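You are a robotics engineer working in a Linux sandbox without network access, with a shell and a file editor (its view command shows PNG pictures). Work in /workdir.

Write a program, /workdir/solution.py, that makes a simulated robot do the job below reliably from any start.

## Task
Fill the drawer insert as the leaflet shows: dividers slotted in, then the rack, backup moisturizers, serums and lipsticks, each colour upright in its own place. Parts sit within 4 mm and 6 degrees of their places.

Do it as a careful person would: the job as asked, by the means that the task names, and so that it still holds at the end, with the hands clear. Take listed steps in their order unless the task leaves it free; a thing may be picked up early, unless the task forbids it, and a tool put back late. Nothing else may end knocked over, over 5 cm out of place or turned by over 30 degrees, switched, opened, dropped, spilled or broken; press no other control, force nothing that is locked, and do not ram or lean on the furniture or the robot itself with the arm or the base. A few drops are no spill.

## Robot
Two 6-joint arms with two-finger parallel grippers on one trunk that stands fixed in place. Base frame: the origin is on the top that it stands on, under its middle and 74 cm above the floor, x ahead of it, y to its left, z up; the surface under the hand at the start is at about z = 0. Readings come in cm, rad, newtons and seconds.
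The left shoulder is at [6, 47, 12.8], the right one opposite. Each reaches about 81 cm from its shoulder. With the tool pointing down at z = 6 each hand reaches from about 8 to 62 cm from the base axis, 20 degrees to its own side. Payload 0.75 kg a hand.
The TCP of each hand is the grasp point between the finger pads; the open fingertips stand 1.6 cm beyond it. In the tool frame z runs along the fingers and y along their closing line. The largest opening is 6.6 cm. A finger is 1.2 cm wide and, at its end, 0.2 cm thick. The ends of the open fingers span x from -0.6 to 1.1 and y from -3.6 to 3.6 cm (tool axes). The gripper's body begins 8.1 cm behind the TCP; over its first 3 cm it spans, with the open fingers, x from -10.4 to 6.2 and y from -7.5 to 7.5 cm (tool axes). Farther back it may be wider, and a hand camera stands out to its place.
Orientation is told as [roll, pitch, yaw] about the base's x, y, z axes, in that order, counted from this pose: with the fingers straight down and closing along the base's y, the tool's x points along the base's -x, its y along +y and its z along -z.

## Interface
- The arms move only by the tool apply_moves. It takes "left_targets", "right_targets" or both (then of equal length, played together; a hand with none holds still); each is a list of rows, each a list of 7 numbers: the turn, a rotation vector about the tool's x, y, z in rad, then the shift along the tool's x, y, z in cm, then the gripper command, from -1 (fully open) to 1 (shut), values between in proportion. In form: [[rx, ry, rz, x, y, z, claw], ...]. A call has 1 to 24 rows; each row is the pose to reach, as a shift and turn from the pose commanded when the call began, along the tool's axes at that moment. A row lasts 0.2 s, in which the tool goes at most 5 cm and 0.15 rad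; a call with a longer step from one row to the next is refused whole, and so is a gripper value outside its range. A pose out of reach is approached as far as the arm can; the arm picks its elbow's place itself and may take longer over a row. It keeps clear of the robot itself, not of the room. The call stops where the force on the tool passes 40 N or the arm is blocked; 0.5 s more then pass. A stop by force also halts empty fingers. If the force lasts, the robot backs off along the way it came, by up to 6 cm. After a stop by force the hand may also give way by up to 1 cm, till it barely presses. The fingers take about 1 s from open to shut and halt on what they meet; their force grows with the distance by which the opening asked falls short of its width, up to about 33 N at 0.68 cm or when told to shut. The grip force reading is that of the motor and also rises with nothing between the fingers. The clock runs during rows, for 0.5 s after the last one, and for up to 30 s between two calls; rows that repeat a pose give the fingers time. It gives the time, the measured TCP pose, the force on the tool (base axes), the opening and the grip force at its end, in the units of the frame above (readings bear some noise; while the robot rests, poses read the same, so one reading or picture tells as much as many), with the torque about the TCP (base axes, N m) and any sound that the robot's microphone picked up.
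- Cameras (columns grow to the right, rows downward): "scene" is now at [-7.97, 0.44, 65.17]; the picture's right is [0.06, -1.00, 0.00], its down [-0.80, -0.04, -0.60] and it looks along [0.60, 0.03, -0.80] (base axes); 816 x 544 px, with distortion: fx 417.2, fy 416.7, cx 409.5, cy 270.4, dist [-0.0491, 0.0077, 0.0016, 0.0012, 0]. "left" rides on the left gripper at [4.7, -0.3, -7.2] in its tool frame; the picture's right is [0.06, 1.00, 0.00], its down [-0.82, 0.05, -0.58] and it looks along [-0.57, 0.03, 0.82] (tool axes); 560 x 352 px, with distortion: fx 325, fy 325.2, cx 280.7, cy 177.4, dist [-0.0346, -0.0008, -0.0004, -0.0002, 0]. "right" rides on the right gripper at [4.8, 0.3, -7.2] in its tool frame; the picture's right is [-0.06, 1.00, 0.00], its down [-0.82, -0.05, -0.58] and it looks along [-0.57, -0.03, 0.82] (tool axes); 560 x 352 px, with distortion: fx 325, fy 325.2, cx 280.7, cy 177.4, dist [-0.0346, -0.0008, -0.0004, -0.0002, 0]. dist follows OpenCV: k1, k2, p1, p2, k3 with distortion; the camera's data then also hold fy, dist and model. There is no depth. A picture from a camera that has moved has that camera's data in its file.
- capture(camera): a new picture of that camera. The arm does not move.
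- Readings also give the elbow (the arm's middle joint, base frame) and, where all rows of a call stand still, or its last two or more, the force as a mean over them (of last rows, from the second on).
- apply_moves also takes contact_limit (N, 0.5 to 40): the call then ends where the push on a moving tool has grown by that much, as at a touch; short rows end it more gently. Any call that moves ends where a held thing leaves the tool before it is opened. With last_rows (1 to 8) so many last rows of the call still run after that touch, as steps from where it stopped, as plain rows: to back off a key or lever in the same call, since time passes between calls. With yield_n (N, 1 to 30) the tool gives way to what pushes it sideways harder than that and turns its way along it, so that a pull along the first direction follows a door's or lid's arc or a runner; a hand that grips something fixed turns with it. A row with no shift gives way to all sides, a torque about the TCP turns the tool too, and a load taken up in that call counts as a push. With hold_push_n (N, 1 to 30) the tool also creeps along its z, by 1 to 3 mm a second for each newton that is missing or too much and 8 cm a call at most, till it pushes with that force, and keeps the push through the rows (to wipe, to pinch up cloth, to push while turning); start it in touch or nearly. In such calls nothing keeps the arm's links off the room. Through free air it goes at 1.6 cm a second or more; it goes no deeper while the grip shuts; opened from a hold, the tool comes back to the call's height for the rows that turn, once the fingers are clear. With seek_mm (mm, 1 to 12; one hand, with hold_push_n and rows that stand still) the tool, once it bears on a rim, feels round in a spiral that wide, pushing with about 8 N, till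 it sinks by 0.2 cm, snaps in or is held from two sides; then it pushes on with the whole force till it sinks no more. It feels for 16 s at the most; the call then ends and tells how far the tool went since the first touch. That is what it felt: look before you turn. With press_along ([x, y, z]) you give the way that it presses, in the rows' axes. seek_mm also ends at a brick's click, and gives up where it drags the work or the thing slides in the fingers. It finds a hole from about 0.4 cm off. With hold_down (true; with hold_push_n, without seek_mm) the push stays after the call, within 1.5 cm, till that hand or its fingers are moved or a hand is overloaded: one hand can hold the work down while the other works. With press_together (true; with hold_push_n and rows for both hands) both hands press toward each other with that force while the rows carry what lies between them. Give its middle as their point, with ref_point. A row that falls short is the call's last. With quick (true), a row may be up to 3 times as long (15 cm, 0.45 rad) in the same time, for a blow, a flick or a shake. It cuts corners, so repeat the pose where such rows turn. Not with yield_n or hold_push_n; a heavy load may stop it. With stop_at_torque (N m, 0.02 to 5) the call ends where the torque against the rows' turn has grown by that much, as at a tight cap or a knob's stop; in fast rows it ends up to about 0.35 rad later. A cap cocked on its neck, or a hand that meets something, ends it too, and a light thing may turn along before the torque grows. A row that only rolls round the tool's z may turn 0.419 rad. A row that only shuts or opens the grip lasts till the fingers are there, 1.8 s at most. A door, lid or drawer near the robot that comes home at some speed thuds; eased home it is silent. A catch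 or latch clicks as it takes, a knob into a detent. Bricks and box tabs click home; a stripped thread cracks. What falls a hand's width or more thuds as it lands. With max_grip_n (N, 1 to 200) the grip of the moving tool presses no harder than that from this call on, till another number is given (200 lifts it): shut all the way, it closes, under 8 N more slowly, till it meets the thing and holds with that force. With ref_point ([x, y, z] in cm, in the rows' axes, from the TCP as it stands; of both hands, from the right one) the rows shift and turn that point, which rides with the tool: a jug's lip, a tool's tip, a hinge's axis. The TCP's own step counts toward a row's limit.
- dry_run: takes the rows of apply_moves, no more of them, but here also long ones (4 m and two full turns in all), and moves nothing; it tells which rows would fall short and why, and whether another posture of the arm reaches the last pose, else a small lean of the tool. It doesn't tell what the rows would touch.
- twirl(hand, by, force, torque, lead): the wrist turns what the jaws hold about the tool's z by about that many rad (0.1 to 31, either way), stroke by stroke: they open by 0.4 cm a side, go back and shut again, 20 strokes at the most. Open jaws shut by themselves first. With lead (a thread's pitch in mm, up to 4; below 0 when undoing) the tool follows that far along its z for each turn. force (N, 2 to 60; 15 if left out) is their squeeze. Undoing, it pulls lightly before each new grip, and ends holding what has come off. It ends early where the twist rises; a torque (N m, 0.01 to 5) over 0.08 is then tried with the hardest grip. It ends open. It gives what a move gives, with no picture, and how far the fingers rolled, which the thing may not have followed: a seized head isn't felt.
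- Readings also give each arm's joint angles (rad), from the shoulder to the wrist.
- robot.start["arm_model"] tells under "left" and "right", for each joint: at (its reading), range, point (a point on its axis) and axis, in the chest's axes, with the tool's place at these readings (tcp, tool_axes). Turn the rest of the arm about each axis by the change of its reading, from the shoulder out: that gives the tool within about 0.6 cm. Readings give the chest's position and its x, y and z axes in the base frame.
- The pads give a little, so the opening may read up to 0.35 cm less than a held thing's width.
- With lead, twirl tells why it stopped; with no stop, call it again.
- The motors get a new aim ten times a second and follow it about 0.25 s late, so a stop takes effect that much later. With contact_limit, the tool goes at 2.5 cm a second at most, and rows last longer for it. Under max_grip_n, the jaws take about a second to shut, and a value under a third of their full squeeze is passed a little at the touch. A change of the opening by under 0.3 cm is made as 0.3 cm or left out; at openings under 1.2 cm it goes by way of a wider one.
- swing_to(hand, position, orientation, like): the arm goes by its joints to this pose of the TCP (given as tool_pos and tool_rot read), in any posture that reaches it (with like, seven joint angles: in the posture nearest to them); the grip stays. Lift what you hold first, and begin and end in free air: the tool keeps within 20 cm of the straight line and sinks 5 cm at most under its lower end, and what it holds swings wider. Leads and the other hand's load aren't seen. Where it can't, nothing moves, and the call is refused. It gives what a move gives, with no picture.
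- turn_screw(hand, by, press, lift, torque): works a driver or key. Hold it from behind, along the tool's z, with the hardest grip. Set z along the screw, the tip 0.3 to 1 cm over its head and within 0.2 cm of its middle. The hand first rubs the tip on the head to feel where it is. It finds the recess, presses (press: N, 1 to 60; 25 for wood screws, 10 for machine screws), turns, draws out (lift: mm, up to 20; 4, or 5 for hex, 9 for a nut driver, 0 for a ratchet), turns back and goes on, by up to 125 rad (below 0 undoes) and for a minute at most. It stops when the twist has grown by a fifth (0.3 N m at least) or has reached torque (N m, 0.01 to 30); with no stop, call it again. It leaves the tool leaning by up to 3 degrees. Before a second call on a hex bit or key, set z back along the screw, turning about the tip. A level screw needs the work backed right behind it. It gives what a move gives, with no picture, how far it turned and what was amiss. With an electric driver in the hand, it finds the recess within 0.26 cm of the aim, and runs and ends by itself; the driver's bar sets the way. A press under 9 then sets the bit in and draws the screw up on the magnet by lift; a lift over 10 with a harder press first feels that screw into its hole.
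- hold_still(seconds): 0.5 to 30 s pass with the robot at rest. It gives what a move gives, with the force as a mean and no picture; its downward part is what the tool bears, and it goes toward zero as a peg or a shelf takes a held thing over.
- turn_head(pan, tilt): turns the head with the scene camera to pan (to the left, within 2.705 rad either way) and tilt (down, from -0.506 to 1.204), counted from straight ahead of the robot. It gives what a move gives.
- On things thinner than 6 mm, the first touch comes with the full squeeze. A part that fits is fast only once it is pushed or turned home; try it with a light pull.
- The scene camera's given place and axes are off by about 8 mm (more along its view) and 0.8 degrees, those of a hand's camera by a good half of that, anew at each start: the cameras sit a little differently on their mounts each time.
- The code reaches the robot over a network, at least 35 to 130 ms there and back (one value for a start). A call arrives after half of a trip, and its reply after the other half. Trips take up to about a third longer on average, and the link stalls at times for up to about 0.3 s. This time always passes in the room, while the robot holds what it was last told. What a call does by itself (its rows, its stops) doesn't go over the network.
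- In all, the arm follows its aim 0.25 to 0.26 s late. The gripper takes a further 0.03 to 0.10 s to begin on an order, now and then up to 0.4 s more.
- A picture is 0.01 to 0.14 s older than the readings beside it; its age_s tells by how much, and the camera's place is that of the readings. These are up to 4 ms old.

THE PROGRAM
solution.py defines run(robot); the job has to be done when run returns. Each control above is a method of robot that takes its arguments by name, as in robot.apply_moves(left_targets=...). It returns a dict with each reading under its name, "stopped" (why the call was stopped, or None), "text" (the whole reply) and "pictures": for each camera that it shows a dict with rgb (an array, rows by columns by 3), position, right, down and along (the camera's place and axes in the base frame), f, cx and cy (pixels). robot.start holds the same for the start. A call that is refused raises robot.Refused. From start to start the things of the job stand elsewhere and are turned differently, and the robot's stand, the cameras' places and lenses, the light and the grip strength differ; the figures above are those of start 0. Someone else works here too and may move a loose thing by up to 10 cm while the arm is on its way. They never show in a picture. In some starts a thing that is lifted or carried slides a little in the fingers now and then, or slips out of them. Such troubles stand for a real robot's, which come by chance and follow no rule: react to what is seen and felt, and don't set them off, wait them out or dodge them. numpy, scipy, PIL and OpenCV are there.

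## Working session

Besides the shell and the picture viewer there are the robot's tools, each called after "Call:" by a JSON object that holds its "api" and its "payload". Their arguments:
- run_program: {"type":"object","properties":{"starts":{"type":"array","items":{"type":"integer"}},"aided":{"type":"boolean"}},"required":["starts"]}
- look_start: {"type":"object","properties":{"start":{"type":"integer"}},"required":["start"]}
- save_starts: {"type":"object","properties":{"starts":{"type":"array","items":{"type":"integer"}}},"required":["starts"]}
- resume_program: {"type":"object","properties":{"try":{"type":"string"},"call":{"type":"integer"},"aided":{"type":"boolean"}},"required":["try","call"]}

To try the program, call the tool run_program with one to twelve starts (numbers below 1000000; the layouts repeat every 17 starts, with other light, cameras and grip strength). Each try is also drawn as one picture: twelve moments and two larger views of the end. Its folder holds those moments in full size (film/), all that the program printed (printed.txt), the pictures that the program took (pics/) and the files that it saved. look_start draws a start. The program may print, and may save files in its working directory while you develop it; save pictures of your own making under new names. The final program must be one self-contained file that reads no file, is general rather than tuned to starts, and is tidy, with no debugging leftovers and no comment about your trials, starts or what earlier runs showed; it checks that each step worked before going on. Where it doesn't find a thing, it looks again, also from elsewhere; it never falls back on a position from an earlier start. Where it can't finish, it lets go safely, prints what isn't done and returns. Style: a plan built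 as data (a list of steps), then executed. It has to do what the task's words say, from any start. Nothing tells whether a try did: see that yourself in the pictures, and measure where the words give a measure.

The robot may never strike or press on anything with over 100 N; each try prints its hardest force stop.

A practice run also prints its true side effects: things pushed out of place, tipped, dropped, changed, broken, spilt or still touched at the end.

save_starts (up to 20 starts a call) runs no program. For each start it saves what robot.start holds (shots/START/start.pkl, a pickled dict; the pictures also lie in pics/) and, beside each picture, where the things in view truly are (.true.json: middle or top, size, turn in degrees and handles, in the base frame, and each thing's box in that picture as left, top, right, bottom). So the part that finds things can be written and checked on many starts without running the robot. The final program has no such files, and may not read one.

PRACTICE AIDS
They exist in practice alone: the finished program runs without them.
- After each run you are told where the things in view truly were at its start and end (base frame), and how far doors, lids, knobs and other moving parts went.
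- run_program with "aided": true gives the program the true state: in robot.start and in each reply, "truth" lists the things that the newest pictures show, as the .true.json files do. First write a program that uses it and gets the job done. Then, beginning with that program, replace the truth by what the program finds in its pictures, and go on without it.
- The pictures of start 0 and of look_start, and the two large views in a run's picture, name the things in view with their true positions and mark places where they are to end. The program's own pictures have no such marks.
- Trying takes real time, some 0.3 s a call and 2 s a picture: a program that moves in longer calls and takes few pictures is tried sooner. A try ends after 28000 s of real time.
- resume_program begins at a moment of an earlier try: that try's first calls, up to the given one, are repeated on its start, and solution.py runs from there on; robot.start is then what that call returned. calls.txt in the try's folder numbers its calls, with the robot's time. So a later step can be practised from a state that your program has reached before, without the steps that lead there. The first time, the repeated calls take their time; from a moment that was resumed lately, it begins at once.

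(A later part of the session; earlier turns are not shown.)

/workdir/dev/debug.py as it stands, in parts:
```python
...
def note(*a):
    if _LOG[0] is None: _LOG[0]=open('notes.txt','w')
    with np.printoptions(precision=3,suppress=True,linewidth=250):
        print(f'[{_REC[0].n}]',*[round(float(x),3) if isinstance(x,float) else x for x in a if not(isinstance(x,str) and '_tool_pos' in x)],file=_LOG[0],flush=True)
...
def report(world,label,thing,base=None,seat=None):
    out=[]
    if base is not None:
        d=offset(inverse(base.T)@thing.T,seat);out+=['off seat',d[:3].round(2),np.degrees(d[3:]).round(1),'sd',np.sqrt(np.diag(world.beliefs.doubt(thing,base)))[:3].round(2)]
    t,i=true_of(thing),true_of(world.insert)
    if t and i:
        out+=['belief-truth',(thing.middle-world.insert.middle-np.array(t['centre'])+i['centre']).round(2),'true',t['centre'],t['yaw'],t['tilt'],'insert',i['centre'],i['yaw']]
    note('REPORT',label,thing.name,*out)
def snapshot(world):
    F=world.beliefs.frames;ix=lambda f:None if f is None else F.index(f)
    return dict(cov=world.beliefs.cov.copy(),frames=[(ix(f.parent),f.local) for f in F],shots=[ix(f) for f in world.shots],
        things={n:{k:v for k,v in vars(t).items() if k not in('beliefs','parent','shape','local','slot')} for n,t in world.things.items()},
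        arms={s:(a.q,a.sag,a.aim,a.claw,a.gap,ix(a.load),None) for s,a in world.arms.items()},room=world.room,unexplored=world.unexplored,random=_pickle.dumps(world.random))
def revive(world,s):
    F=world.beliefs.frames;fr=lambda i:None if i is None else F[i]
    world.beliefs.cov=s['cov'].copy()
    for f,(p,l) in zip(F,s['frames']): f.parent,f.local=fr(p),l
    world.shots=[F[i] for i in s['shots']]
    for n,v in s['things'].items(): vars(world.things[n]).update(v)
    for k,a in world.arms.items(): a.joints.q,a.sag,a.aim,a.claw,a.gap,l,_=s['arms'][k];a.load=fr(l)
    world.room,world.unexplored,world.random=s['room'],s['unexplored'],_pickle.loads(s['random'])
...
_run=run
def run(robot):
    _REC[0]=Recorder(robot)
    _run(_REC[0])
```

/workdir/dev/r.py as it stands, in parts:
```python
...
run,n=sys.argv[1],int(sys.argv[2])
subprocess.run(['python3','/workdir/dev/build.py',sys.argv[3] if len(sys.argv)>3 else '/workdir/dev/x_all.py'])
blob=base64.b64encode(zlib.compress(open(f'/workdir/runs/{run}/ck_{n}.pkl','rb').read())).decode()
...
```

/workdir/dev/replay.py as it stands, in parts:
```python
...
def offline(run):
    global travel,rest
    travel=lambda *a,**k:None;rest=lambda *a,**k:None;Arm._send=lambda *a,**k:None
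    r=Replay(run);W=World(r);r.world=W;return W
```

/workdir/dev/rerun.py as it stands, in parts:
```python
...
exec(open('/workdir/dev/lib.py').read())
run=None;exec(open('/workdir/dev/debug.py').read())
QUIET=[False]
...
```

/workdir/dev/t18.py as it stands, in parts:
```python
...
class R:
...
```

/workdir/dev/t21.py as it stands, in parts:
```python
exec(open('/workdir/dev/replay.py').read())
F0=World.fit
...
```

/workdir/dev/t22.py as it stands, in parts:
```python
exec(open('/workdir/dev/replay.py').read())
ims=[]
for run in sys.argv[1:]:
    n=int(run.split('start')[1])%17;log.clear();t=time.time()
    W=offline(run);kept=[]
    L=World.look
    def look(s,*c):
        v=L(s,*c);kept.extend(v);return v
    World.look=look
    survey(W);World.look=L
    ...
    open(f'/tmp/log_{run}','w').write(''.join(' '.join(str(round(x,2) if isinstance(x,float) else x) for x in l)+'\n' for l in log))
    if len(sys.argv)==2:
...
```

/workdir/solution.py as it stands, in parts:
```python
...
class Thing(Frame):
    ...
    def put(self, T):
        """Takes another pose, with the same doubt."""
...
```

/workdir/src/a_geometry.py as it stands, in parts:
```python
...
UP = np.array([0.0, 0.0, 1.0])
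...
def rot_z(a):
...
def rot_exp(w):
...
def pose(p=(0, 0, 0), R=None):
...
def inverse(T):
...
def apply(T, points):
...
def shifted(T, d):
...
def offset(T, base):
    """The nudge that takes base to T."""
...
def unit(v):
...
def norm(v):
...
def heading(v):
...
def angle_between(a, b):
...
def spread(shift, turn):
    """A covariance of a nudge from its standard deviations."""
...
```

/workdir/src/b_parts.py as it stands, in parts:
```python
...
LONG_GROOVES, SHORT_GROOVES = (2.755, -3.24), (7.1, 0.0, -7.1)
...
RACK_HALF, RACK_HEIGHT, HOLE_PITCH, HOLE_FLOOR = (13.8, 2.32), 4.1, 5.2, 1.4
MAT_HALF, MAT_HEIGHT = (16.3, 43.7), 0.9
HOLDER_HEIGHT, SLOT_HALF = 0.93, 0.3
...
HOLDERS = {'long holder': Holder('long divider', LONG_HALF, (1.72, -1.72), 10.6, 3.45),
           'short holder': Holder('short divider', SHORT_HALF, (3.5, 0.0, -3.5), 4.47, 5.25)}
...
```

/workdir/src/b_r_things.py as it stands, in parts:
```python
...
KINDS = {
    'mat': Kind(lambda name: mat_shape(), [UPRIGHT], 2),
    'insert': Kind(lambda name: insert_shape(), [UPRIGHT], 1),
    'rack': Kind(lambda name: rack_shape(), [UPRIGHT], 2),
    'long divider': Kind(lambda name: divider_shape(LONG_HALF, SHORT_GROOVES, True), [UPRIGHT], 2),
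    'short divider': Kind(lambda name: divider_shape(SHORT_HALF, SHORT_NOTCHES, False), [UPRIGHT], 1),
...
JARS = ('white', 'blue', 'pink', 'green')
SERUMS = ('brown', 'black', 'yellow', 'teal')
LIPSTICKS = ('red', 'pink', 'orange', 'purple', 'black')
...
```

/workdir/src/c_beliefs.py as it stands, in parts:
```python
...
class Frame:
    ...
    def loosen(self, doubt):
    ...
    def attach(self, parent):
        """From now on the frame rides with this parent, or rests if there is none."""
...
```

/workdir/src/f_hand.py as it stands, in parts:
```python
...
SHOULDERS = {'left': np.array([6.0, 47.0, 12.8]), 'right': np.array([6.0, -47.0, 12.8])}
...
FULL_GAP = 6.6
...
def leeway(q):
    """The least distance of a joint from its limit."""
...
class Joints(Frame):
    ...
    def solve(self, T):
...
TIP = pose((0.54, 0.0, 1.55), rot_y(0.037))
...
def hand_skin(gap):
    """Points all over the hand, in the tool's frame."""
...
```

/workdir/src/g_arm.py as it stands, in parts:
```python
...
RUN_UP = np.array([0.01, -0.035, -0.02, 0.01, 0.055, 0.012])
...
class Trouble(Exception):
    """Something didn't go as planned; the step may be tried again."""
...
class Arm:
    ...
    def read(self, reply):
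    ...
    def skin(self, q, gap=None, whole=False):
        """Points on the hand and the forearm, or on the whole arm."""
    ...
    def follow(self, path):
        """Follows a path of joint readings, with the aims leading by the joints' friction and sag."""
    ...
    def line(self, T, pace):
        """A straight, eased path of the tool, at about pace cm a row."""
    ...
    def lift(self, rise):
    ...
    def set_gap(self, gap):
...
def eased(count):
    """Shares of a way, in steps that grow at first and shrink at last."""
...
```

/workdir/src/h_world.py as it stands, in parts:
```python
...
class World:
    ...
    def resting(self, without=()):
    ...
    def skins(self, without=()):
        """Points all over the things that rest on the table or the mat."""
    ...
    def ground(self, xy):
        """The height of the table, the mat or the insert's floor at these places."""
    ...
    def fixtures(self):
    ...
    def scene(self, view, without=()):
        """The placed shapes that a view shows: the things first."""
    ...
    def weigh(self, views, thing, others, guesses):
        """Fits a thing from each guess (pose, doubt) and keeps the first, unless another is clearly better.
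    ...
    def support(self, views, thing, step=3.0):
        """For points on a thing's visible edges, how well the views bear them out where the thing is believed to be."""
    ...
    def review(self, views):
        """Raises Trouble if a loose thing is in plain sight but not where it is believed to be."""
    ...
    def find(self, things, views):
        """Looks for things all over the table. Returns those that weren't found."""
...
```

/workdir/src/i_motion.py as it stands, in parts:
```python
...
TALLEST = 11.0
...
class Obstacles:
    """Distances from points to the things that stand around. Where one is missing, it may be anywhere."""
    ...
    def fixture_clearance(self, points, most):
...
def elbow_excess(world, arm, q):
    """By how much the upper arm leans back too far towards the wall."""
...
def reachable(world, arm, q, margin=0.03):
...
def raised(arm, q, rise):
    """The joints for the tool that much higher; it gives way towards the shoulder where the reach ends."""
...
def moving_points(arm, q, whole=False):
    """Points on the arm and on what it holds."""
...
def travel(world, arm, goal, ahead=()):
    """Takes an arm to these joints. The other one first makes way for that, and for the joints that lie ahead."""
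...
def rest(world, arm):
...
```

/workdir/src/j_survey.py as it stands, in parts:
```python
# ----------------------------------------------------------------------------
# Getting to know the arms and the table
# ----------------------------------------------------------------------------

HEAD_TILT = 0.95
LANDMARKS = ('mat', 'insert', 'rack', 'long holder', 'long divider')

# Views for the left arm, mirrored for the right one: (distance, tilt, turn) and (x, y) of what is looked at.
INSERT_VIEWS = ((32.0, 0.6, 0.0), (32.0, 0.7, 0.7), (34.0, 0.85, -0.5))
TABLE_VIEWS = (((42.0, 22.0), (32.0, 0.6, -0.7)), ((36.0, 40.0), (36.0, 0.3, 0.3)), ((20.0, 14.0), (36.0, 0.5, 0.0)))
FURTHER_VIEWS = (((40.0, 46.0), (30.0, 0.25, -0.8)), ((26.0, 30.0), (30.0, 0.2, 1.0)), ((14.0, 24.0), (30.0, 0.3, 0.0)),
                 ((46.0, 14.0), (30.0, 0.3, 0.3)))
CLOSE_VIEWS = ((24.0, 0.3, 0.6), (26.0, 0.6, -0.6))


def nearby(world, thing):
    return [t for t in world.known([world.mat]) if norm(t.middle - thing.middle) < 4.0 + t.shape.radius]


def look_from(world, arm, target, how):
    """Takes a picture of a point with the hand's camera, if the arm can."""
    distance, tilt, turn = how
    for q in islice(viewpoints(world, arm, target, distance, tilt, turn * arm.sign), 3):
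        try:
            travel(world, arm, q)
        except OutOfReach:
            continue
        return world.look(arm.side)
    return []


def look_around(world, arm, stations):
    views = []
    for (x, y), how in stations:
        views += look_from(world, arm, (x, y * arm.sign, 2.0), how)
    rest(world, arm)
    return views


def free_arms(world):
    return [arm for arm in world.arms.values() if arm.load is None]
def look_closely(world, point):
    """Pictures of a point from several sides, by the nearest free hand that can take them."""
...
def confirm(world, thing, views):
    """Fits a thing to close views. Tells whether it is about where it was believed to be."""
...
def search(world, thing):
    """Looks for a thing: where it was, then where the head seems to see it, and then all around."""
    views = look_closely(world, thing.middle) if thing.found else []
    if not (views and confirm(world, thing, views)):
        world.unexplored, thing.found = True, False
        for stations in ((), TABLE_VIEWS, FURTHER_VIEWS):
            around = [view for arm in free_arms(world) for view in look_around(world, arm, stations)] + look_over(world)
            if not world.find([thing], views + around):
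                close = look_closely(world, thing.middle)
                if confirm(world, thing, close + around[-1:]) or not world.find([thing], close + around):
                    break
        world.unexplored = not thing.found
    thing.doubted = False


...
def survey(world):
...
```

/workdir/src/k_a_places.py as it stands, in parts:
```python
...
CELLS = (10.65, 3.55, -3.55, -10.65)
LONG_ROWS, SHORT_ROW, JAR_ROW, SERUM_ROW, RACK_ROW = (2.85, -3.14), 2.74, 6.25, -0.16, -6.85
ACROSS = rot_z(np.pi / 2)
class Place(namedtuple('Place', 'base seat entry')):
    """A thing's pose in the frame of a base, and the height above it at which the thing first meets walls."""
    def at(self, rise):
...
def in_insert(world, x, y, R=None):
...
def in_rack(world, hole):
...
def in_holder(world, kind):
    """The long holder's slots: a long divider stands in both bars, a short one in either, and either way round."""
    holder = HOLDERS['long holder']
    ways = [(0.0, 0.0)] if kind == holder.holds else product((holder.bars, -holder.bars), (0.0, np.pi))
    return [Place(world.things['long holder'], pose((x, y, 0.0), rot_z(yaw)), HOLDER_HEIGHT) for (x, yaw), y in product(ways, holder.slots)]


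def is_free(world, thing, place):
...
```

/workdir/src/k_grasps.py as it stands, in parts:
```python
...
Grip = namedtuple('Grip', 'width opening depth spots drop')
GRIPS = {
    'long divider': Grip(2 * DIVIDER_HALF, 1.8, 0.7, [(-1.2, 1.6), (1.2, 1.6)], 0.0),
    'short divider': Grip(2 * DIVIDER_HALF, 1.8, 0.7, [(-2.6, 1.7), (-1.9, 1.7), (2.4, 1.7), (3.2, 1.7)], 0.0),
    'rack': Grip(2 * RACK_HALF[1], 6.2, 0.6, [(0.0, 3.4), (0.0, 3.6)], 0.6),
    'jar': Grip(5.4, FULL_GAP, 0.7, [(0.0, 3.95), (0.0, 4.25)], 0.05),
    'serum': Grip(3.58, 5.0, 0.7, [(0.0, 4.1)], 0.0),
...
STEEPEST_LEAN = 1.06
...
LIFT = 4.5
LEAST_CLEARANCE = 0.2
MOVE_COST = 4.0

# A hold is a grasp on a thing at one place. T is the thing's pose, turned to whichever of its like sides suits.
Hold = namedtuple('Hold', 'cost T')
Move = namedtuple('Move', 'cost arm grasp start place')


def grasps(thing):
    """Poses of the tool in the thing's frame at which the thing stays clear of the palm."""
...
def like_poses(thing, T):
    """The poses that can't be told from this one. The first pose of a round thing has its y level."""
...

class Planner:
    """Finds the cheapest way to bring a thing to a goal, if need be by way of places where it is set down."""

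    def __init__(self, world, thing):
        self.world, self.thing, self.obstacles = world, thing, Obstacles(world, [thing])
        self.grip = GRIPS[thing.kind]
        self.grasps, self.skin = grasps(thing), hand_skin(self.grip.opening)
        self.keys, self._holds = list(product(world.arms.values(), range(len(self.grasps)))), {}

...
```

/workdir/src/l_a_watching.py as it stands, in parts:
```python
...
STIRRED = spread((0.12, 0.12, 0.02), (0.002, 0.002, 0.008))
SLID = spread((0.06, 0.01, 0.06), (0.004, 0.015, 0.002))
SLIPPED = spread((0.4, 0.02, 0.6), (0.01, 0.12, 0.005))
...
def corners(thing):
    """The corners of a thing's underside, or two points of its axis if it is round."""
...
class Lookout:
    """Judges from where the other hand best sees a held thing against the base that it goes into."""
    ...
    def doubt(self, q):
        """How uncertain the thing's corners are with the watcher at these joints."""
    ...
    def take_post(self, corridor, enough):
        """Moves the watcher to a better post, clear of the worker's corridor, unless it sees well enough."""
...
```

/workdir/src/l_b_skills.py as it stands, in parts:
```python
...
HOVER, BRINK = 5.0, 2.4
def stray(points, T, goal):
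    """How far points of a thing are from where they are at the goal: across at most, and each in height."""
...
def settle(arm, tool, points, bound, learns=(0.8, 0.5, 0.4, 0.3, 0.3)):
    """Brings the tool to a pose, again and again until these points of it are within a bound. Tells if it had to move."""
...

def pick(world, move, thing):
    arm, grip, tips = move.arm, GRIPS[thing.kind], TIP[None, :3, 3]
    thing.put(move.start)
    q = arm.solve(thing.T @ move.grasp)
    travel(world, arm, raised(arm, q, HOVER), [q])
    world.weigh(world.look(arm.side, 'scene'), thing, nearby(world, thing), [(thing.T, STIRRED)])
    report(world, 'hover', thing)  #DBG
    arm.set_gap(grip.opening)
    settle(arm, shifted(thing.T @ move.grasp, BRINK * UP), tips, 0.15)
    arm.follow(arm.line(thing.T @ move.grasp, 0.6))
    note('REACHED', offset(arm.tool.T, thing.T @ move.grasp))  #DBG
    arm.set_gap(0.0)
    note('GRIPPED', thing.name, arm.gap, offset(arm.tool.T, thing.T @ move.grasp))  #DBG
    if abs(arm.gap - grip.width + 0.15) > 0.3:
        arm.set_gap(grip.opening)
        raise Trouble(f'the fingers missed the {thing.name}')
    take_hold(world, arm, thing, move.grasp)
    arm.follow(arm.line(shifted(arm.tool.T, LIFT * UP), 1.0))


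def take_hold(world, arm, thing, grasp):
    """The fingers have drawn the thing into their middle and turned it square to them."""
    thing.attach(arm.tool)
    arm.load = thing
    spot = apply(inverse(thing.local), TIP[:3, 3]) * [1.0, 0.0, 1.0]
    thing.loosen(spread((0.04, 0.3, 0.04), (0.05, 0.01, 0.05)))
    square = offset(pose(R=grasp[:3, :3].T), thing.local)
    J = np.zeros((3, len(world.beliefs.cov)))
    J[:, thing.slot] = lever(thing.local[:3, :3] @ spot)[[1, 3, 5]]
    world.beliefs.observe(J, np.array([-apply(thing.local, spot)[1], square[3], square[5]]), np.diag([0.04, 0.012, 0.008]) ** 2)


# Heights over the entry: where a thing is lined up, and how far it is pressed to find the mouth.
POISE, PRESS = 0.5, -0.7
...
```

```bash
cd /workdir; python3 - <<'E'
def sub(f,a,b):
    s=open(f).read(); assert s.count(a)==1,(f,a,s.count(a)); open(f,'w').write(s.replace(a,b))
f='src/j_survey.py'
sub(f,"""            if not world.find([thing], views + around):
                close = look_closely(world, thing.middle)
                if confirm(world, thing, close + around[-1:]) or not world.find([thing], close + around):
                    break
""","""            if not world.find([thing], around if stations else views + around):
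                close = look_closely(world, thing.middle)
                if confirm(world, thing, close + around[-1:]) or not world.find([thing], close + around):
                    break
""")
f='src/k_a_places.py'
sub(f,"(2.85, -3.14)","(2.81, -3.18)")
sub(f,"""    \"\"\"The long holder's slots: a long divider stands in both bars, a short one in either, and either way round.\"\"\"
    holder = HOLDERS['long holder']
    ways = [(0.0, 0.0)] if kind == holder.holds else product((holder.bars, -holder.bars), (0.0, np.pi))
    return [Place(world.things['long holder'], pose((x, y, 0.0), rot_z(yaw)), HOLDER_HEIGHT) for (x, yaw), y in product(ways, holder.slots)]
""","""    \"\"\"The slots for a divider: in both bars of its own holder, and for a short one also in either bar of the long holder.\"\"\"
    places = []
    for name, holder in HOLDERS.items():
        if world.things[name].found and (kind == holder.holds or kind == 'short divider'):
            middles = (0.0,) if kind == holder.holds else (holder.bars, -holder.bars)
            places += [Place(world.things[name], pose((x, y, 0.0), rot_z(yaw)), HOLDER_HEIGHT)
                       for x, y, yaw in product(middles, holder.slots, (0.0, np.pi)[:3 - KINDS[kind].turns])]
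    return places


def on_mat(world, T):
    return Place(world.mat, inverse(world.mat.T) @ T, 0.0)
""")

f='src/k_grasps.py'
s=open(f).read()
s=s.replace("'rack': Grip(2 * RACK_HALF[1], 6.2, 0.6, [(0.0, 3.4), (0.0, 3.6)], 0.6),","'rack': Grip(2 * RACK_HALF[1], 6.2, 0.6, [(0.0, 3.4), (0.0, 3.6)], 0.6),")
a=s.index('class Planner:')
s=s[:a]+'''NO_MOVE = Move(np.inf, None, None, None, None)


class Planner:
    """Finds the cheapest way to bring a thing to a goal, if need be by way of places where it is set down."""

    def __init__(self, world, thing, ignored=()):
        self.world, self.thing, self.obstacles = world, thing, Obstacles(world, [thing, *ignored])
        self.grip, self._holds = GRIPS[thing.kind], {}
        holders = [arm for arm in world.arms.values() if arm.load is thing]
        self.grasps, self.skin = [inverse(thing.local)] if holders else grasps(thing), hand_skin(self.grip.opening)
        self.keys = list(product(holders or world.arms.values(), range(len(self.grasps))))

    def strain(self, arm, tool):
        """How awkward a pose is for an arm."""
        lean = angle_between(tool[:3, 2], -UP)
        if lean > STEEPEST_LEAN or abs(tool[2, 1]) > 0.3:
            return np.inf
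        q, above = arm.solve(tool), arm.solve(shifted(tool, LIFT * UP))
        if not (reachable(self.world, arm, q, 0.08) and reachable(self.world, arm, above, 0.05)):
            return np.inf
        if any(other is arm and norm(offset(tool, T) / BARRED_AROUND) < 1 for other, T in self.world.barred):
            return np.inf
        return (lean / 0.6) ** 2 + 8 * max(0.0, 1.0 - above[2]) ** 2 + 8 * max(0.0, 0.3 - leeway(q)) ** 2 + 0.12 * (q[5] ** 2 + q[3] ** 2)

    def crowding(self, tool):
        """How near the open hand comes to anything else."""
        points = apply(tool, self.skin)
        low = points[points[:, 2] < 4.0]
        heights = np.r_[low[:, 2] - self.world.ground(low[:, :2]), 9.0]
        clearance = self.obstacles.clearance(points, 1.2)
        if min(clearance, heights.min()) < LEAST_CLEARANCE:
            return np.inf
        return 5 * (1.2 - clearance) ** 2 + 0.3 * (5.0 - self.obstacles.fixture_clearance(points[::4], 5.0)) ** 2

    def hold(self, T, key):
        if (T.tobytes(), key) not in self._holds:
            arm, grasp = key[0], self.grasps[key[1]]
            best = Hold(np.inf, None)
            for strain, like in sorted(((self.strain(arm, like @ grasp), like) for like in like_poses(self.thing, T)), key=lambda x: x[0]):
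                if strain >= best.cost:
                    break
                best = min(best, Hold(strain + self.crowding(like @ grasp), like), key=lambda hold: hold.cost)
            self._holds[T.tobytes(), key] = best
        return self._holds[T.tobytes(), key]

    def move(self, start, place):
        """The best way to do it with one grasp. A thing in hand has no start."""
        best, goal = NO_MOVE, place.at(self.grip.drop)
        for key in self.keys:
            there = self.hold(goal, key)
            if MOVE_COST + there.cost < best.cost:
                here = Hold(0.0, None) if start is None else self.hold(start, key)
                if MOVE_COST + here.cost + there.cost < best.cost:
                    turned = place._replace(seat=place.seat @ inverse(goal) @ there.T)
                    best = Move(MOVE_COST + here.cost + there.cost, key[0], self.grasps[key[1]], here.T, turned)
        return best

    def first_move(self, place):
        """The first move of the cheapest way, with the cost of the whole way."""
        best, onward = self.move(self.thing.T, place), [(0.0, place)]
        for moves, group in enumerate(stops(self.world, self.thing), 2):
            if best.cost < moves * (MOVE_COST + 0.5):
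                break
            group = [(min(cost + self.move(stop.at(0.0), then).cost for cost, then in onward), stop) for stop in group]
            for cost, stop in sorted(group, key=lambda pair: pair[0]):
                if cost + MOVE_COST < best.cost:
                    move = self.move(self.thing.T, stop)
                    best = cheapest([best, move._replace(cost=cost + move.cost)])
                    onward.append((cost, stop))
        note('MOVE', self.thing.name, best.cost, best.arm and (best.arm.side, best.grasp[:3, 3], best.place.at(0)[:3, 3]))  #DBG
        return best


def cheapest(moves):
    return min(moves, key=lambda move: move.cost, default=NO_MOVE)


def free_spots(world, thing, R, count, away_from=None):
    """Poses of a thing, turned so, at level places with room around them, where both arms reach."""
    grid = np.array(list(product(np.arange(13.0, 34.0, 1.5), np.arange(-25.0, 40.0, 1.5))))
    outline = (thing.shape.skin(2.0) - thing.shape.middle) @ R.T
    outline[:, :2] += 0.8 * unit(outline[:, :2])
    points = (grid[:, None] + outline[:, :2]).reshape(-1, 2)
    levels = world.ground(points).reshape(len(grid), -1)
    others = np.concatenate([world.skins([thing])] + [apply(T, shape.skin(1.0)) for shape, T in world.fixtures()])
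    room = cKDTree(others[:, :2]).query(points, distance_upper_bound=6.0)[0].reshape(len(grid), -1).min(1)
    merit = np.minimum(room, 5.0) - 0.08 * np.hypot(grid[:, 0] - 22.0, grid[:, 1])
    merit[(np.ptp(levels, axis=1) > 0.05) | (levels[:, 0] > 1.3 * MAT_HEIGHT) | (room < 0.7)] = -np.inf
    if away_from is not None:
        merit[np.linalg.norm(grid - away_from[:2], axis=1) < 12.0] = -np.inf
    for _ in range(count):
        best = int(np.argmax(merit))
        if merit[best] > -np.inf:
            yield pose(np.r_[grid[best], levels[best, 0] - outline[:, 2].min()], R) @ pose(-thing.shape.middle)
        merit[np.linalg.norm(grid - grid[best], axis=1) < 10.0] = -np.inf


def stops(world, thing, away_from=None):
    """Where a thing may be set down on its way: upright, and before that lying with its foot away from a shoulder."""
    if thing.kind.endswith('divider'):
        yield [place for place in in_holder(world, thing.kind) if is_free(world, thing, place)]
    elif thing.kind == 'rack':
        yield [on_mat(world, T) for T in free_spots(world, thing, ACROSS, 2, away_from)]
    else:
        yield [on_mat(world, T) for T in free_spots(world, thing, np.eye(3), 3, away_from)]
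        lying_down = KINDS[thing.kind].stances[1].R
        yield [on_mat(world, T) for shoulder in SHOULDERS.values()
               for T in free_spots(world, thing, rot_z(heading(shoulder - [22.0, 0.0, 0.0])) @ lying_down, 2, away_from)]
'''
s=s.replace("MOVE_COST = 4.0\n","MOVE_COST = 4.0\nBARRED_AROUND = np.array([2.0, 2.0, 2.0, 0.45, 0.45, 0.45])\n")
s=s.replace("""Move = namedtuple('Move', 'cost arm grasp start place')
""","""Move = namedtuple('Move', 'cost arm grasp start place')
NO_MOVE = Move(np.inf, None, None, None, None)
""").replace("""NO_MOVE = Move(np.inf, None, None, None, None)


class Planner""","class Planner")
open(f,'w').write(s)

f='src/l_b_skills.py'
s=open(f).read()
a=s.index('def pick(');b=s.index('def take_hold(')
s=s[:a]+'''def check_before_grasp(world, arm, thing, doubt):
    """Raises Trouble unless the thing, and all else, is about where it is believed to be."""
    views = world.look(arm.side, 'scene')
    guesses = [(thing.T, doubt), (thing.T, spread((0.5, 0.5, 0.1), min(0.1, 0.5 / thing.shape.radius)))]
    thing.doubted = world.weigh(views, thing, nearby(world, thing), guesses) < 1.2 * LEAST_SUPPORT
    report(world, 'hover', thing)  #DBG
    world.review(views[1:])


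def grips(arm, thing):
    """Whether the fingers are as far apart as the thing is wide."""
    return max(0.15, GRIPS[thing.kind].width - 0.45) < arm.gap < GRIPS[thing.kind].width + 0.15


def pick(world, move, thing):
    arm, grip, tips = move.arm, GRIPS[thing.kind], TIP[None, :3, 3]
    thing.put(move.start)
    q = arm.solve(thing.T @ move.grasp)
    rise = max(HOVER, TALLEST - apply(thing.T @ move.grasp, tips)[0, 2])
    try:
        travel(world, arm, raised(arm, q, rise), [raised(arm, q, HOVER), q + RUN_UP, q])
        check_before_grasp(world, arm, thing, STIRRED)
        if Planner(world, thing).crowding(thing.T @ move.grasp) == np.inf:
            raise Trouble(f'there is no room to grasp the {thing.name} so')
        arm.set_gap(grip.opening)
        settle(arm, shifted(thing.T @ move.grasp, BRINK * UP), tips, 0.15)
        check_before_grasp(world, arm, thing, 0.1 * STIRRED)
        settle(arm, shifted(thing.T @ move.grasp, BRINK * UP), tips, 0.2)
        arm.follow(arm.line(thing.T @ move.grasp, 0.6))
    except OutOfReach:
        world.barred.append((arm, thing.T @ move.grasp))
        raise
    note('REACHED', offset(arm.tool.T, thing.T @ move.grasp))  #DBG
    arm.set_gap(0.0)
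    note('GRIPPED', thing.name, arm.gap, offset(arm.tool.T, thing.T @ move.grasp))  #DBG
    if not grips(arm, thing):
        thing.doubted = True
        arm.set_gap(grip.opening)
        raise Trouble(f'the fingers missed the {thing.name}')
    take_hold(world, arm, thing, move.grasp)
    arm.lift(LIFT)


'''+s[b:]
a=s.index('# Heights over the entry')
s=s[:a]+'''def slips(thing):
    """Guesses of how a held thing may have slid down, and swung about the line between the fingers."""
    tool = thing.parent.T
    pivot = apply(tool, TIP[:3, 3])
    return [(pose(pivot - fall * UP, rot_exp(swing * tool[:3, 1])) @ shifted(thing.T, -pivot), 0.5 * SLIPPED)
            for fall, swing in product((0.4, 1.2), (-0.25, 0.0, 0.25))]


# Heights over the entry: where a thing is lined up, and how far it is pressed to find the mouth.
POISE, PRESS = 0.5, -0.7
SEARCH = [(0.0, 0.0)] * 2 + [(0.0, 0.1), (0.0, -0.1), (0.12, 0.0), (-0.12, 0.0)]
# How well a thing is lined up, and how widely it is wriggled on its way in.
Fitting = namedtuple('Fitting', 'bound wriggle')
FITTINGS = {'long divider': Fitting(0.08, 0.1), 'short divider': Fitting(0.07, 0.15), 'rack': Fitting(0.08, 0.1),
            'lipstick': Fitting(0.1, 0.08), 'jar': Fitting(0.12, 0.0), 'serum': Fitting(0.12, 0.0)}


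class Placing:
    """Sets the thing that an arm holds into a place."""

    def __init__(self, world, arm, place):
        self.world, self.arm, self.place, self.thing = world, arm, place, arm.load
        self.grip, self.fitting = GRIPS[self.thing.kind], FITTINGS[self.thing.kind] if place.entry else Fitting(0.4, 0.0)

    def tool(self, height, aside=(0.0, 0.0)):
        """The tool's pose with the thing so high over the entry."""
        return self.place.at(self.place.entry + height) @ pose((*aside, 0.0)) @ inverse(self.thing.local)

    def views(self):
        return self.world.look(self.arm.side, self.world.other(self.arm).side, 'scene')

    def look(self, doubt, touched=False):
        """Returns how high the thing's corners are above their seat."""
        world, thing, base = self.world, self.thing, self.place.base
        if not grips(self.arm, thing):
            raise Trouble(f'the {thing.name} is no longer in the fingers')
        if touched and self.place.entry:
            base.loosen(STIRRED)
        views, others = self.views(), nearby(world, thing)
        world.weigh(views, thing, others, [(thing.T, doubt), (thing.T, SLIPPED)])
        if any(len(each) >= 20 and each.mean() < 1.2 * LEAST_SUPPORT for each in (world.support([view], thing) for view in views[:2])):
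            world.weigh(views, thing, others, [(thing.T, doubt)] + slips(thing))
        report(world, 'down' if touched else 'above', thing, base, self.place.seat)  #DBG
        if self.place.entry and world.support(views, base).mean() < 0.8 * LEAST_SUPPORT:
            base.doubted = True
            raise Trouble(f'the {base.name} is not where it was')
        return stray(corners(thing), thing.T, self.place.at(0.0))[1]

    def check_room(self):
        """Raises Trouble if the thing sits so in the fingers that the hand can't set it in."""
        tools = [self.tool(POISE), self.tool(self.grip.drop - self.place.entry)]
        if not (all(reachable(self.world, self.arm, self.arm.solve(T), 0.02) for T in tools)
                and Obstacles(self.world).clearance(apply(tools[1], hand_skin(self.arm.gap))) > 0.08):
            raise Trouble(f'the {self.thing.name} has shifted too far in the fingers')

    def slide(self, tool, wriggle):
        self.arm.follow(self.arm.wriggle(tool, wriggle) if wriggle else self.arm.line(tool, 0.4))
        note('DOWN', offset(self.arm.tool.T, tool), self.arm.force)  #DBG
        return self.look(9 * SLID, True).max()

    def line_up(self, aside):
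        self.check_room()
        points = apply(self.thing.local, corners(self.thing))
        if settle(self.arm, self.tool(POISE, aside), points, self.fitting.bound) and self.place.entry:
            self.look(0.3 * SLID)
            settle(self.arm, self.tool(POISE, aside), points, self.fitting.bound, (0.3,) * 5)

    def enter(self, aside):
        """One try at getting it in. Tells whether it is down on its seat."""
        entry, drop, wriggle = self.place.entry, self.grip.drop, self.fitting.wriggle
        self.line_up(aside)
        if entry and self.slide(self.tool(PRESS, aside), wriggle) > entry - 0.35:
            return False
        return any(self.slide(self.tool(drop - entry - 0.05), share * wriggle) < drop + 0.35 for share in (0.6, 1.0))

    def carry(self):
        arm, above = self.arm, self.arm.solve(self.tool(1.6))
        corridor = [raised(arm, above, 3.0), above, arm.solve(self.tool(-self.place.entry))]
        travel(self.world, arm, above, corridor)
        if self.place.entry:
            Lookout(self.world, arm, self.tool(0.0), self.place.base).take_post(corridor, 0.5 * self.fitting.bound)
        self.look(SLID)

    def let_go(self):
        world, arm, thing = self.world, self.arm, self.thing
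        arm.set_gap(self.grip.opening)
        arm.load = None
        thing.attach(self.place.base)
        arm.lift(LIFT + 1.0)
        arm.set_gap(FULL_GAP)
        seated = pose(np.r_[thing.T[:2, 3], self.place.at(0.0)[2, 3]], self.place.at(0.0)[:3, :3])
        guesses = [(seated, spread((0.15, 0.15, 0.08), 0.01)), (thing.T, spread(0.3, min(0.08, 0.3 / thing.shape.radius)))]
        thing.doubted = world.weigh(self.views(), thing, nearby(world, thing), guesses) < LEAST_SUPPORT
        report(world, 'left', thing, self.place.base, self.place.seat)  #DBG
        if thing.doubted:
            raise Trouble(f'the {thing.name} did not stay as it was put')

    def run(self):
        self.carry()
        for aside in SEARCH:
            if self.enter(aside):
                return self.let_go()
            note('AGAIN')  #DBG
            self.check_room()
            self.arm.follow(self.arm.line(self.tool(1.2), 0.8))
            self.look(4 * SLID, True)
        raise Trouble(f'the {self.thing.name} does not go in')
'''
open(f,'w').write(s)

open('src/m_plan.py','w').write('''# ----------------------------------------------------------------------------
# Getting out of trouble
# ----------------------------------------------------------------------------


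def back_off(world, arm):
    """Takes a hand straight up from the work, and notes if it has lost what it held."""
    if arm.load is not None and not grips(arm, arm.load):
        arm.load.attach(None)
        arm.load.doubted, arm.load = True, None
    if moving_points(arm, arm.q)[:, 2].min() < TALLEST - 3.0:
        arm.follow([raised(arm, arm.q, LIFT * share) for share in eased(6)])
    if arm.load is None and arm.claw > -1.0:
        arm.set_gap(FULL_GAP)


def set_down(world, arm):
    """Puts what a hand holds into the place for a stop that suits its grasp best."""
    planner = Planner(world, arm.load)
    for group in stops(world, arm.load):
        move = cheapest(planner.move(None, place) for place in group)
        if move.arm:
            return Placing(world, arm, move.place).run()
    raise Trouble(f'there is no place to set the {arm.load.name} down')


def recover(world):
    """Gets both hands clear and empty, and looks again for all that is in doubt."""
    for arm in world.arms.values():
        back_off(world, arm)
    for thing in world.things.values():
        if thing.doubted:
            search(world, thing)
    for arm in world.arms.values():
        if arm.load is not None:
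            set_down(world, arm)


def make_room(world, thing, place):
    """The neighbour that is most in the way of grasping a thing, and the move that takes it away."""
    others = [t for t in nearby(world, thing) if t is not thing and not t.placed and not KINDS[t.kind].turns]
    others += [t for t in world.resting([thing, *others]) if norm(t.middle - thing.middle) < 16.0 and not t.placed and not KINDS[t.kind].turns]
    move = Planner(world, thing, others).first_move(place)
    if move.arm:
        hand = cKDTree(apply(move.start @ move.grasp, hand_skin(GRIPS[thing.kind].opening)))
        for other in sorted(others, key=lambda t: hand.query(apply(t.T, t.shape.skin(0.6)))[0].min()):
            planner = Planner(world, other)
            for group in stops(world, other, thing.middle):
                away = cheapest(planner.move(other.T, stop) for stop in group)
                if away.arm:
                    return other, away
    raise Trouble(f'neither hand can get at the {thing.name}')


# ----------------------------------------------------------------------------
# The job
# ----------------------------------------------------------------------------

# A step puts one of the parts whose names begin with part into a place. Later steps can't do without a needed one.
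Step = namedtuple('Step', 'part place needed')
MOVES_PER_STEP = 9


def make_plan(world):
    plan = [Step('long divider', in_insert(world, x, 0.0, ACROSS), True) for x in LONG_ROWS]
    plan += [Step('short divider', in_insert(world, SHORT_ROW, y), True) for y in SHORT_GROOVES]
    plan += [Step('rack', in_insert(world, RACK_ROW, 0.0, ACROSS), True)]
    for colours, kind, row in ((JARS, 'jar', JAR_ROW), (SERUMS, 'serum', SERUM_ROW)):
        plan += [Step(f'{colour} {kind}', in_insert(world, row, y), False) for colour, y in zip(colours, CELLS)][::-1]
    return plan + [Step(f'{colour} lipstick', in_rack(world, 2 - k), False) for k, colour in enumerate(LIPSTICKS)]


def sits(thing, place):
    """Whether a thing is in a place, with a margin on what the job allows."""
    seat = place.at(0.0)
    turn = min(norm(offset(T, seat)[3:]) for T in like_poses(thing, thing.T)) if KINDS[thing.kind].turns else angle_between(thing.T[:3, 2], seat[:3, 2])
    return norm(thing.middle - apply(seat, thing.shape.middle)) < 0.32 and turn < 0.08


def parts_for(world, step):
    return [thing for thing in world.things.values() if thing.name.startswith(step.part) and not thing.placed]


def is_done(world, step):
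    """A part that is seen to sit in the step's place counts as placed, and from then on rides with its base."""
    for thing in parts_for(world, step):
        if thing in world.resting() and not thing.doubted and sits(thing, step.place):
            thing.placed = step.place
            thing.attach(step.place.base)
            thing.put(min(like_poses(thing, thing.T), key=lambda T: norm(offset(T, step.place.at(0.0)))))
    return any(thing.placed is step.place for thing in world.things.values())


def next_move(world, step):
    """The thing to move next for a step, and how."""
    parts = parts_for(world, step)
    if not any(thing.found for thing in parts):
        search(world, parts[0])
    moves = [(Planner(world, thing).first_move(step.place), thing) for thing in parts if thing.found]
    if not moves:
        raise Trouble(f'no {step.part} is to be seen')
    move, thing = min(moves, key=lambda pair: pair[0].cost)
    return (thing, move) if move.arm else make_room(world, thing, step.place)


def do_step(world, step):
    """Tells whether the step got done."""
    for _ in range(MOVES_PER_STEP):
        if is_done(world, step):
            break
        checkpoint(world, step.part)  #DBG
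        try:
            recover(world)
            if not is_done(world, step):
                thing, move = next_move(world, step)
                pick(world, move, thing)
                Placing(world, move.arm, move.place).run()
        except Trouble as trouble:
            print(f'{step.part}: {trouble}')
            note('TROUBLE', trouble)  #DBG
    return is_done(world, step)
''')
open('dev/x_all.py','w').write('''def run(robot):
    world=World(robot)
    if _RESUME: revive(world,_RESUME[0])
    else: survey(world);print('missing',[t.name for t in world.things.values() if not t.found])
    plan=make_plan(world)
    for step in plan: is_done(world,step)
    for step in plan:
        if not do_step(world,step) and step.needed: break
    checkpoint(world,'end')
    for arm in world.arms.values():
        if not arm.load: rest(world,arm)
    print('not placed',[t.name for t in world.things.values() if t.kind in GRIPS and not t.placed])
''')
sub('dev/debug.py',"if k not in('beliefs','parent','shape','local','slot')}","if k not in('beliefs','parent','shape','local','slot','placed')}")
sub('dev/debug.py',"    for n,v in s['things'].items(): vars(world.things[n]).update(v)\n","    for n,v in s['things'].items(): vars(world.things[n]).update(v,placed=None)\n")
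E
cat > dev/t30.py <<'E'
"""t30.py RUN..: offline plan check on recorded surveys (cached in /workdir/dev/cache)"""
exec(open('/workdir/dev/replay.py').read())
_n=note;run=None;exec(open('/workdir/dev/debug.py').read());note=_n
def checkpoint(*a): pass
def search(*a): pass
Arm.can_follow=lambda *a:True
def surveyed(run):
    W=offline(run);f=f'/workdir/dev/cache/{run}.pkl';os.makedirs('/workdir/dev/cache',exist_ok=True)
    if os.path.exists(f): revive(W,pickle.load(open(f,'rb')))
    else: survey(W);pickle.dump(snapshot(W),open(f,'wb'))
    return W
def check(run):
  W=surveyed(run);print(run,'missing',[t.name for t in W.things.values() if not t.found],'doubted',[t.name for t in W.things.values() if t.doubted])
  for t in W.things.values(): t.doubted=False
  for step in make_plan(W):
    out=[];t=time.time()
    for k in range(6):
        try: thing,m=next_move(W,step)
        except Trouble:
            out.append('IMPOSSIBLE')
            for thing in parts_for(W,step)[:1]: thing.found=True;thing.put(step.place.at(0))
            is_done(W,step);break
        lean=lambda T:round(np.degrees(np.arccos(-(T@m.grasp)[2,2])))
        out.append(('' if thing.name.startswith(step.part) else '<'+thing.name+'> ')+f'{m.arm.side[0]}{m.cost:.0f}:{lean(m.start)}/{lean(m.place.at(0))}');thing.put(m.place.at(0))
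        if is_done(W,step): break
    print(''.join(w[:2] for w in step.part.split()),*out,*(['(%.0fs)'%(time.time()-t)] if time.time()-t>8 else []),end=' | ')
  print()
if sys.argv[0].endswith('t30.py'):
  for run in sys.argv[1:]: check(run)
E
export OMP_NUM_THREADS=1; (python3 dev/t30.py 013_start5 008_start11 > /tmp/a.txt 2>&1 &  python3 dev/t30.py 008_start15 008_start14 > /tmp/b.txt 2>&1; wait); cat /tmp/a.txt /tmp/b.txt
```

```text
013_start5 missing [] doubted []
lodi l5:0/0 | lodi l5:0/0 | shdi r10:10/10 l4:0/0 (16s) | shdi r8:30/30 | shdi r6:10/10 | ra <purple lipstick> r5:11/10 r7:10/10 | grja l6:30/30 | pija l7:21/20 | blja l5:10/10 | whja l5:10/10 | tese l5:20/20 | yese l4:10/10 | blse l4:0/0 | brse l4:0/0 | reli r7:38/38 | pili r6:30/30 | orli r5:20/20 | puli r4:10/10 | blli r4:0/0 | 
008_start11 missing [] doubted []
lodi l5:0/3 | lodi IMPOSSIBLE | shdi r10:10/10 l4:0/3 (10s) | shdi r7:20/17 | shdi r10:20/17 | ra r6:10/10 | grja l7:31/28 | pija l5:20/18 | blja l5:10/8 | whja l5:10/8 | tese l6:21/17 | yese l4:10/8 | blse l4:0/3 | brse l4:0/3 | reli l11:29/57 | pili r6:20/19 | orli r5:10/9 | puli r4:10/8 | blli r4:1/3 | 
Traceback (most recent call last):
  File "/workdir/dev/t30.py", line 29, in <module>
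    for run in sys.argv[1:]: check(run)
                             ~~~~~^^^^^
  File "/workdir/dev/t30.py", line 13, in check
    W=surveyed(run);print(run,'missing',[t.name for t in W.things.values() if not t.found],'doubted',[t.name for t in W.things.values() if t.doubted])
  File "/workdir/dev/t30.py", line 10, in surveyed
    else: survey(W);pickle.dump(snapshot(W),open(f,'wb'))
          ~~~~~~^^^
  File "/workdir/src/j_survey.py", line 109, in survey
    close += calibrate(world, arm)
             ~~~~~~~~~^^^^^^^^^^^^
  File "/workdir/src/j_survey.py", line 88, in calibrate
    views = look_from(world, arm, world.insert.middle + SHOULDERS[arm.side] * [0.0, 0.1, 0.0], how)
  File "/workdir/src/j_survey.py", line 28, in look_from
    return world.look(arm.side)
           ~~~~~~~~~~^^^^^^^^^^
  File "/workdir/src/h_world.py", line 78, in look
    picture = self.robot.capture(camera=camera)['pictures'][camera]
              ~~~~~~~~~~~~~~~~~~^^^^^^^^^^^^^^^
  File "<string>", line 8, in capture
IndexError: list index out of range
```

```bash
cd /workdir; export OMP_NUM_THREADS=1; cat dev/all22.sh; (python3 dev/t30.py 009_start32 008_start8 > /tmp/a.txt 2>&1 &  python3 dev/t30.py 008_start14 008_start10 > /tmp/b.txt 2>&1; wait); cat /tmp/a.txt /tmp/b.txt; ls runs/008_start11/pics | head -30 | tr '\n' ' '; python3 - <<'E'
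import json
for s in (11,15):
    import glob
    d=json.load(open(glob.glob(f'/workdir/shots/{s}/**/*scene.true.json',recursive=True)[0]))
    d=d['things'] if isinstance(d,dict) else d
    for t in d: 
        if 'divider' in t['name'] or 'insert' in t['name'] or 'holder' in t['name']: print(s,{k:v for k,v in t.items() if k not in('box',)})
E
```

```text
export OMP_NUM_THREADS=1; cd /workdir
(python3 dev/t22.py 009_start{18,19,20,22,23,24,26} 008_start{0,8} > /tmp/o1 2>&1 &  python3 dev/t22.py 009_start{21,29,30,32} 008_start{10,11,14,16} >/tmp/o2 2>&1; wait; cat /tmp/o1 /tmp/o2)
009_start32 missing [] doubted []
lodi l5:0/0 | lodi l10:0/0 | shdi r11:10/10 l5:10/10 (11s) | shdi r6:20/20 | shdi r8:10/10 | ra r6:10/10 | grja l7:30/30 | pija l5:20/20 | blja l5:10/10 | whja l5:10/10 | tese IMPOSSIBLE | yese l5:10/10 | blse l4:0/0 | brse l4:0/0 | reli r9:29/60 | pili r5:20/20 | orli r4:10/10 | puli r4:0/0 | blli r4:0/0 | 
008_start8 missing [] doubted []
lodi l5:0/0 | lodi l5:0/0 | shdi r10:10/10 l4:0/0 (13s) | shdi r11:30/30 | shdi r8:0/0 | ra r7:21/20 | grja l6:30/30 | pija l5:20/20 | blja l5:10/10 | whja l5:10/10 | tese l5:20/20 | yese l4:10/10 | blse l4:0/0 | brse l4:0/0 | reli r13:0/0 r9:30/60 | pili r6:30/30 | orli r5:20/20 | puli r4:10/10 | blli r4:0/0 | 
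008_start14 missing [] doubted []
lodi l5:0/0 | lodi l5:0/0 | shdi r10:10/10 l4:0/0 (17s) | shdi r8:30/30 | shdi r6:20/20 | ra r7:7/10 | grja l6:30/30 | pija l6:21/20 | blja l5:10/10 | whja l5:10/10 | tese l9:38/52 | yese l4:10/10 | blse l4:0/0 | brse l4:1/0 | reli l4:0/0 | pili r6:30/30 | orli r5:20/20 | puli r4:10/10 | blli r4:0/0 | 
008_start10 missing [] doubted []
lodi l5:0/0 | lodi l5:0/0 | shdi r10:10/10 l4:0/0 (18s) | shdi r8:30/30 | shdi r6:10/10 | ra r7:10/10 | grja l6:30/30 | pija l5:20/20 | blja l5:16/10 | whja l5:10/10 | tese r5:10/10 | yese l5:10/10 | blse l4:0/0 | brse l10:38/52 | reli l4:0/0 | pili r6:30/30 | orli r5:20/20 | puli r4:10/10 | blli r4:0/0 | 
000_left.json 000_left.png 000_right.json 000_right.png 000_scene.json 000_scene.png 006_scene.json 006_scene.png 007_scene.json 007_scene.png 009_left.json 009_left.png 012_left.json 012_left.png 014_left.json 014_left.png 016_left.json 016_left.png 019_left.json 019_left.png 021_left.json 021_left.png 024_left.json 024_left.png 026_left.json 026_left.png 029_left.json 029_left.png 033_right.json 033_right.png 11 {'name': 'drawer insert', 'centre': [36.3, 4.6, 3.2], 'size': [29.8, 20.6, 3.7], 'yaw': -89.0, 'tilt': 3, 'foot_top_z': [0.9, 5.5]}
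11 {'name': 'long divider', 'centre': [25.2, 5.4, 2.3], 'size': [28.7, 0.4, 2.8], 'yaw': -90.0, 'tilt': 0, 'foot_top_z': [0.9, 3.7]}
11 {'name': 'long divider', 'centre': [21.8, 5.4, 2.3], 'size': [28.7, 0.4, 2.8], 'yaw': -90.0, 'tilt': 0, 'foot_top_z': [0.9, 3.7]}
11 {'name': 'short divider', 'centre': [43.6, -14.1, 2.3], 'size': [14.1, 0.4, 2.8], 'yaw': 0.0, 'tilt': 0, 'foot_top_z': [0.9, 3.7]}
11 {'name': 'short divider', 'centre': [43.6, -17.6, 2.3], 'size': [14.1, 0.4, 2.8], 'yaw': 0.0, 'tilt': 0, 'foot_top_z': [0.9, 3.7]}
11 {'name': 'short divider', 'centre': [43.6, -21.1, 2.3], 'size': [14.1, 0.4, 2.8], 'yaw': 0.0, 'tilt': 0, 'foot_top_z': [0.9, 3.7]}
15 {'name': 'drawer insert', 'centre': [38.0, 3.1, 2.8], 'size': [29.8, 20.6, 3.7], 'yaw': -91.0, 'tilt': 0, 'foot_top_z': [0.9, 4.6]}
15 {'name': 'long divider', 'centre': [25.2, 0.4, 2.3], 'size': [28.7, 0.4, 2.8], 'yaw': -90.0, 'tilt': 0, 'foot_top_z': [0.9, 3.7]}
15 {'name': 'long divider', 'centre': [21.8, 0.4, 2.3], 'size': [28.7, 0.4, 2.8], 'yaw': -90.0, 'tilt': 0, 'foot_top_z': [0.9, 3.7]}
15 {'name': 'short divider', 'centre': [43.6, -19.1, 2.3], 'size': [14.1, 0.4, 2.8], 'yaw': 0.0, 'tilt': 0, 'foot_top_z': [0.9, 3.7]}
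15 {'name': 'short divider', 'centre': [43.6, -22.6, 2.3], 'size': [14.1, 0.4, 2.8], 'yaw': 0.0, 'tilt': 0, 'foot_top_z': [0.9, 3.7]}
15 {'name': 'short divider', 'centre': [43.6, -26.1, 2.3], 'size': [14.1, 0.4, 2.8], 'yaw': 0.0, 'tilt': 0, 'foot_top_z': [0.9, 3.7]}
```

```bash
cd /workdir; export OMP_NUM_THREADS=1; cat > dev/t42.py <<'E'
exec(open('/workdir/dev/t30.py').read())
W=surveyed('009_start32');t=W.things['teal serum'];print(t.T,t.middle)
P=Planner(W,t);arm=W.arms['left']
for g in P.grasps:
    for like in like_poses(t,t.T):
        tool=like@g;lean=angle_between(tool[:3,2],-UP)
        if lean>1.3 or abs(tool[2,1])>.45: continue
        q=arm.solve(tool);pts=apply(tool,P.skin)
        print('lean %.0f roll %.2f'%(np.degrees(lean),tool[2,1]),tool[:3,2].round(2),tool[:3,0].round(1),q.round(2),'strain %.1f'%P.strain(arm,tool),'crowd %.1f'%P.crowding(tool),'fix %.1f'%P.obstacles.fixture_clearance(pts,6),'elb %.2f'%elbow_excess(W,arm,q))
E
python3 dev/t42.py | awk 'NR<=5 || /roll -?0.0/'; rm -f v/a.png; python3 -c "
import cv2,glob
im=cv2.imread(glob.glob('/workdir/runs/009_start32/pics/0[4-9]*_scene.png')[-1]);cv2.imwrite('/workdir/v/a.png',cv2.resize(im[180:500,:420],None,fx=1.6,fy=1.6))"
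```

```text
[[-0.    -0.097 -0.995 16.363]
 [ 0.    -0.995  0.097 33.744]
 [-1.     0.     0.     1.789]
 [ 0.     0.     0.     1.   ]] [11.849 34.182  1.789]
lean 72 roll -0.38 [ 0.95  0.04 -0.32] [ 0.3 -0.4  0.9] [-2.35  0.42  2.68  0.75  1.28  0.52] strain inf crowd inf fix 0.3 elb 0.00
lean 70 roll -0.00 [ 0.94 -0.09 -0.34] [ 0.3 -0.   0.9] [-2.44  0.39  2.75  0.8   1.23  0.08] strain inf crowd inf fix 0.1 elb 0.00
lean 70 roll 0.00 [ 0.94 -0.09 -0.34] [-0.3  0.  -0.9] [-2.43  0.33  2.76  0.81  1.26 -3.03] strain inf crowd inf fix 0.1 elb 0.00
lean 60 roll -0.00 [ 0.86 -0.08 -0.5 ] [ 0.5 -0.   0.9] [-2.38  0.18  2.8   0.8   1.16  0.21] strain 3.2 crowd inf fix 0.1 elb 0.00
lean 60 roll 0.00 [ 0.86 -0.08 -0.5 ] [-0.5  0.  -0.9] [-2.35  0.12  2.81  0.82  1.19 -2.89] strain inf crowd inf fix 0.3 elb 0.00
lean 52 roll -0.00 [ 0.78 -0.08 -0.62] [ 0.6 -0.1  0.8] [-2.3   0.01  2.83  0.8   1.11  0.35] strain inf crowd inf fix 0.2 elb 0.00
lean 52 roll 0.00 [ 0.78 -0.08 -0.62] [-0.6  0.1 -0.8] [-2.27 -0.05  2.84  0.81  1.13 -2.75] strain inf crowd inf fix 0.1 elb 0.00
lean 45 roll -0.00 [ 0.7  -0.07 -0.71] [ 0.7 -0.1  0.7] [-2.21 -0.14  2.85  0.78  1.06  0.5 ] strain inf crowd inf fix 0.3 elb 0.00
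lean 45 roll 0.00 [ 0.7  -0.07 -0.71] [-0.7  0.1 -0.7] [-2.16 -0.2   2.86  0.79  1.08 -2.59] strain inf crowd inf fix 0.3 elb 0.00
lean 38 roll -0.00 [ 0.61 -0.06 -0.79] [ 0.8 -0.1  0.6] [-2.09 -0.27  2.86  0.73  1.    0.68] strain inf crowd inf fix 0.2 elb 0.02
lean 38 roll 0.00 [ 0.61 -0.06 -0.79] [-0.8  0.1 -0.6] [-2.03 -0.32  2.86  0.75  1.02 -2.4 ] strain inf crowd inf fix 0.2 elb 0.08
lean 30 roll -0.00 [ 0.5  -0.05 -0.87] [ 0.9 -0.1  0.5] [-1.92 -0.4   2.86  0.65  0.94  0.94] strain inf crowd inf fix 0.1 elb 0.17
lean 30 roll 0.00 [ 0.5  -0.05 -0.87] [-0.9  0.1 -0.5] [-1.85 -0.44  2.86  0.66  0.94 -2.13] strain inf crowd inf fix 0.2 elb 0.21
lean 0 roll -0.00 [-0.  0. -1.] [ 1.  -0.1 -0. ] [-1.14 -0.47  2.76  0.01  0.86  2.17] strain inf crowd inf fix 0.3 elb 0.23
lean 0 roll 0.00 [-0.  0. -1.] [-1.   0.1  0. ] [-1.08 -0.45  2.74  0.01  0.84 -0.91] strain inf crowd 9.1 fix 0.7 elb 0.20
```

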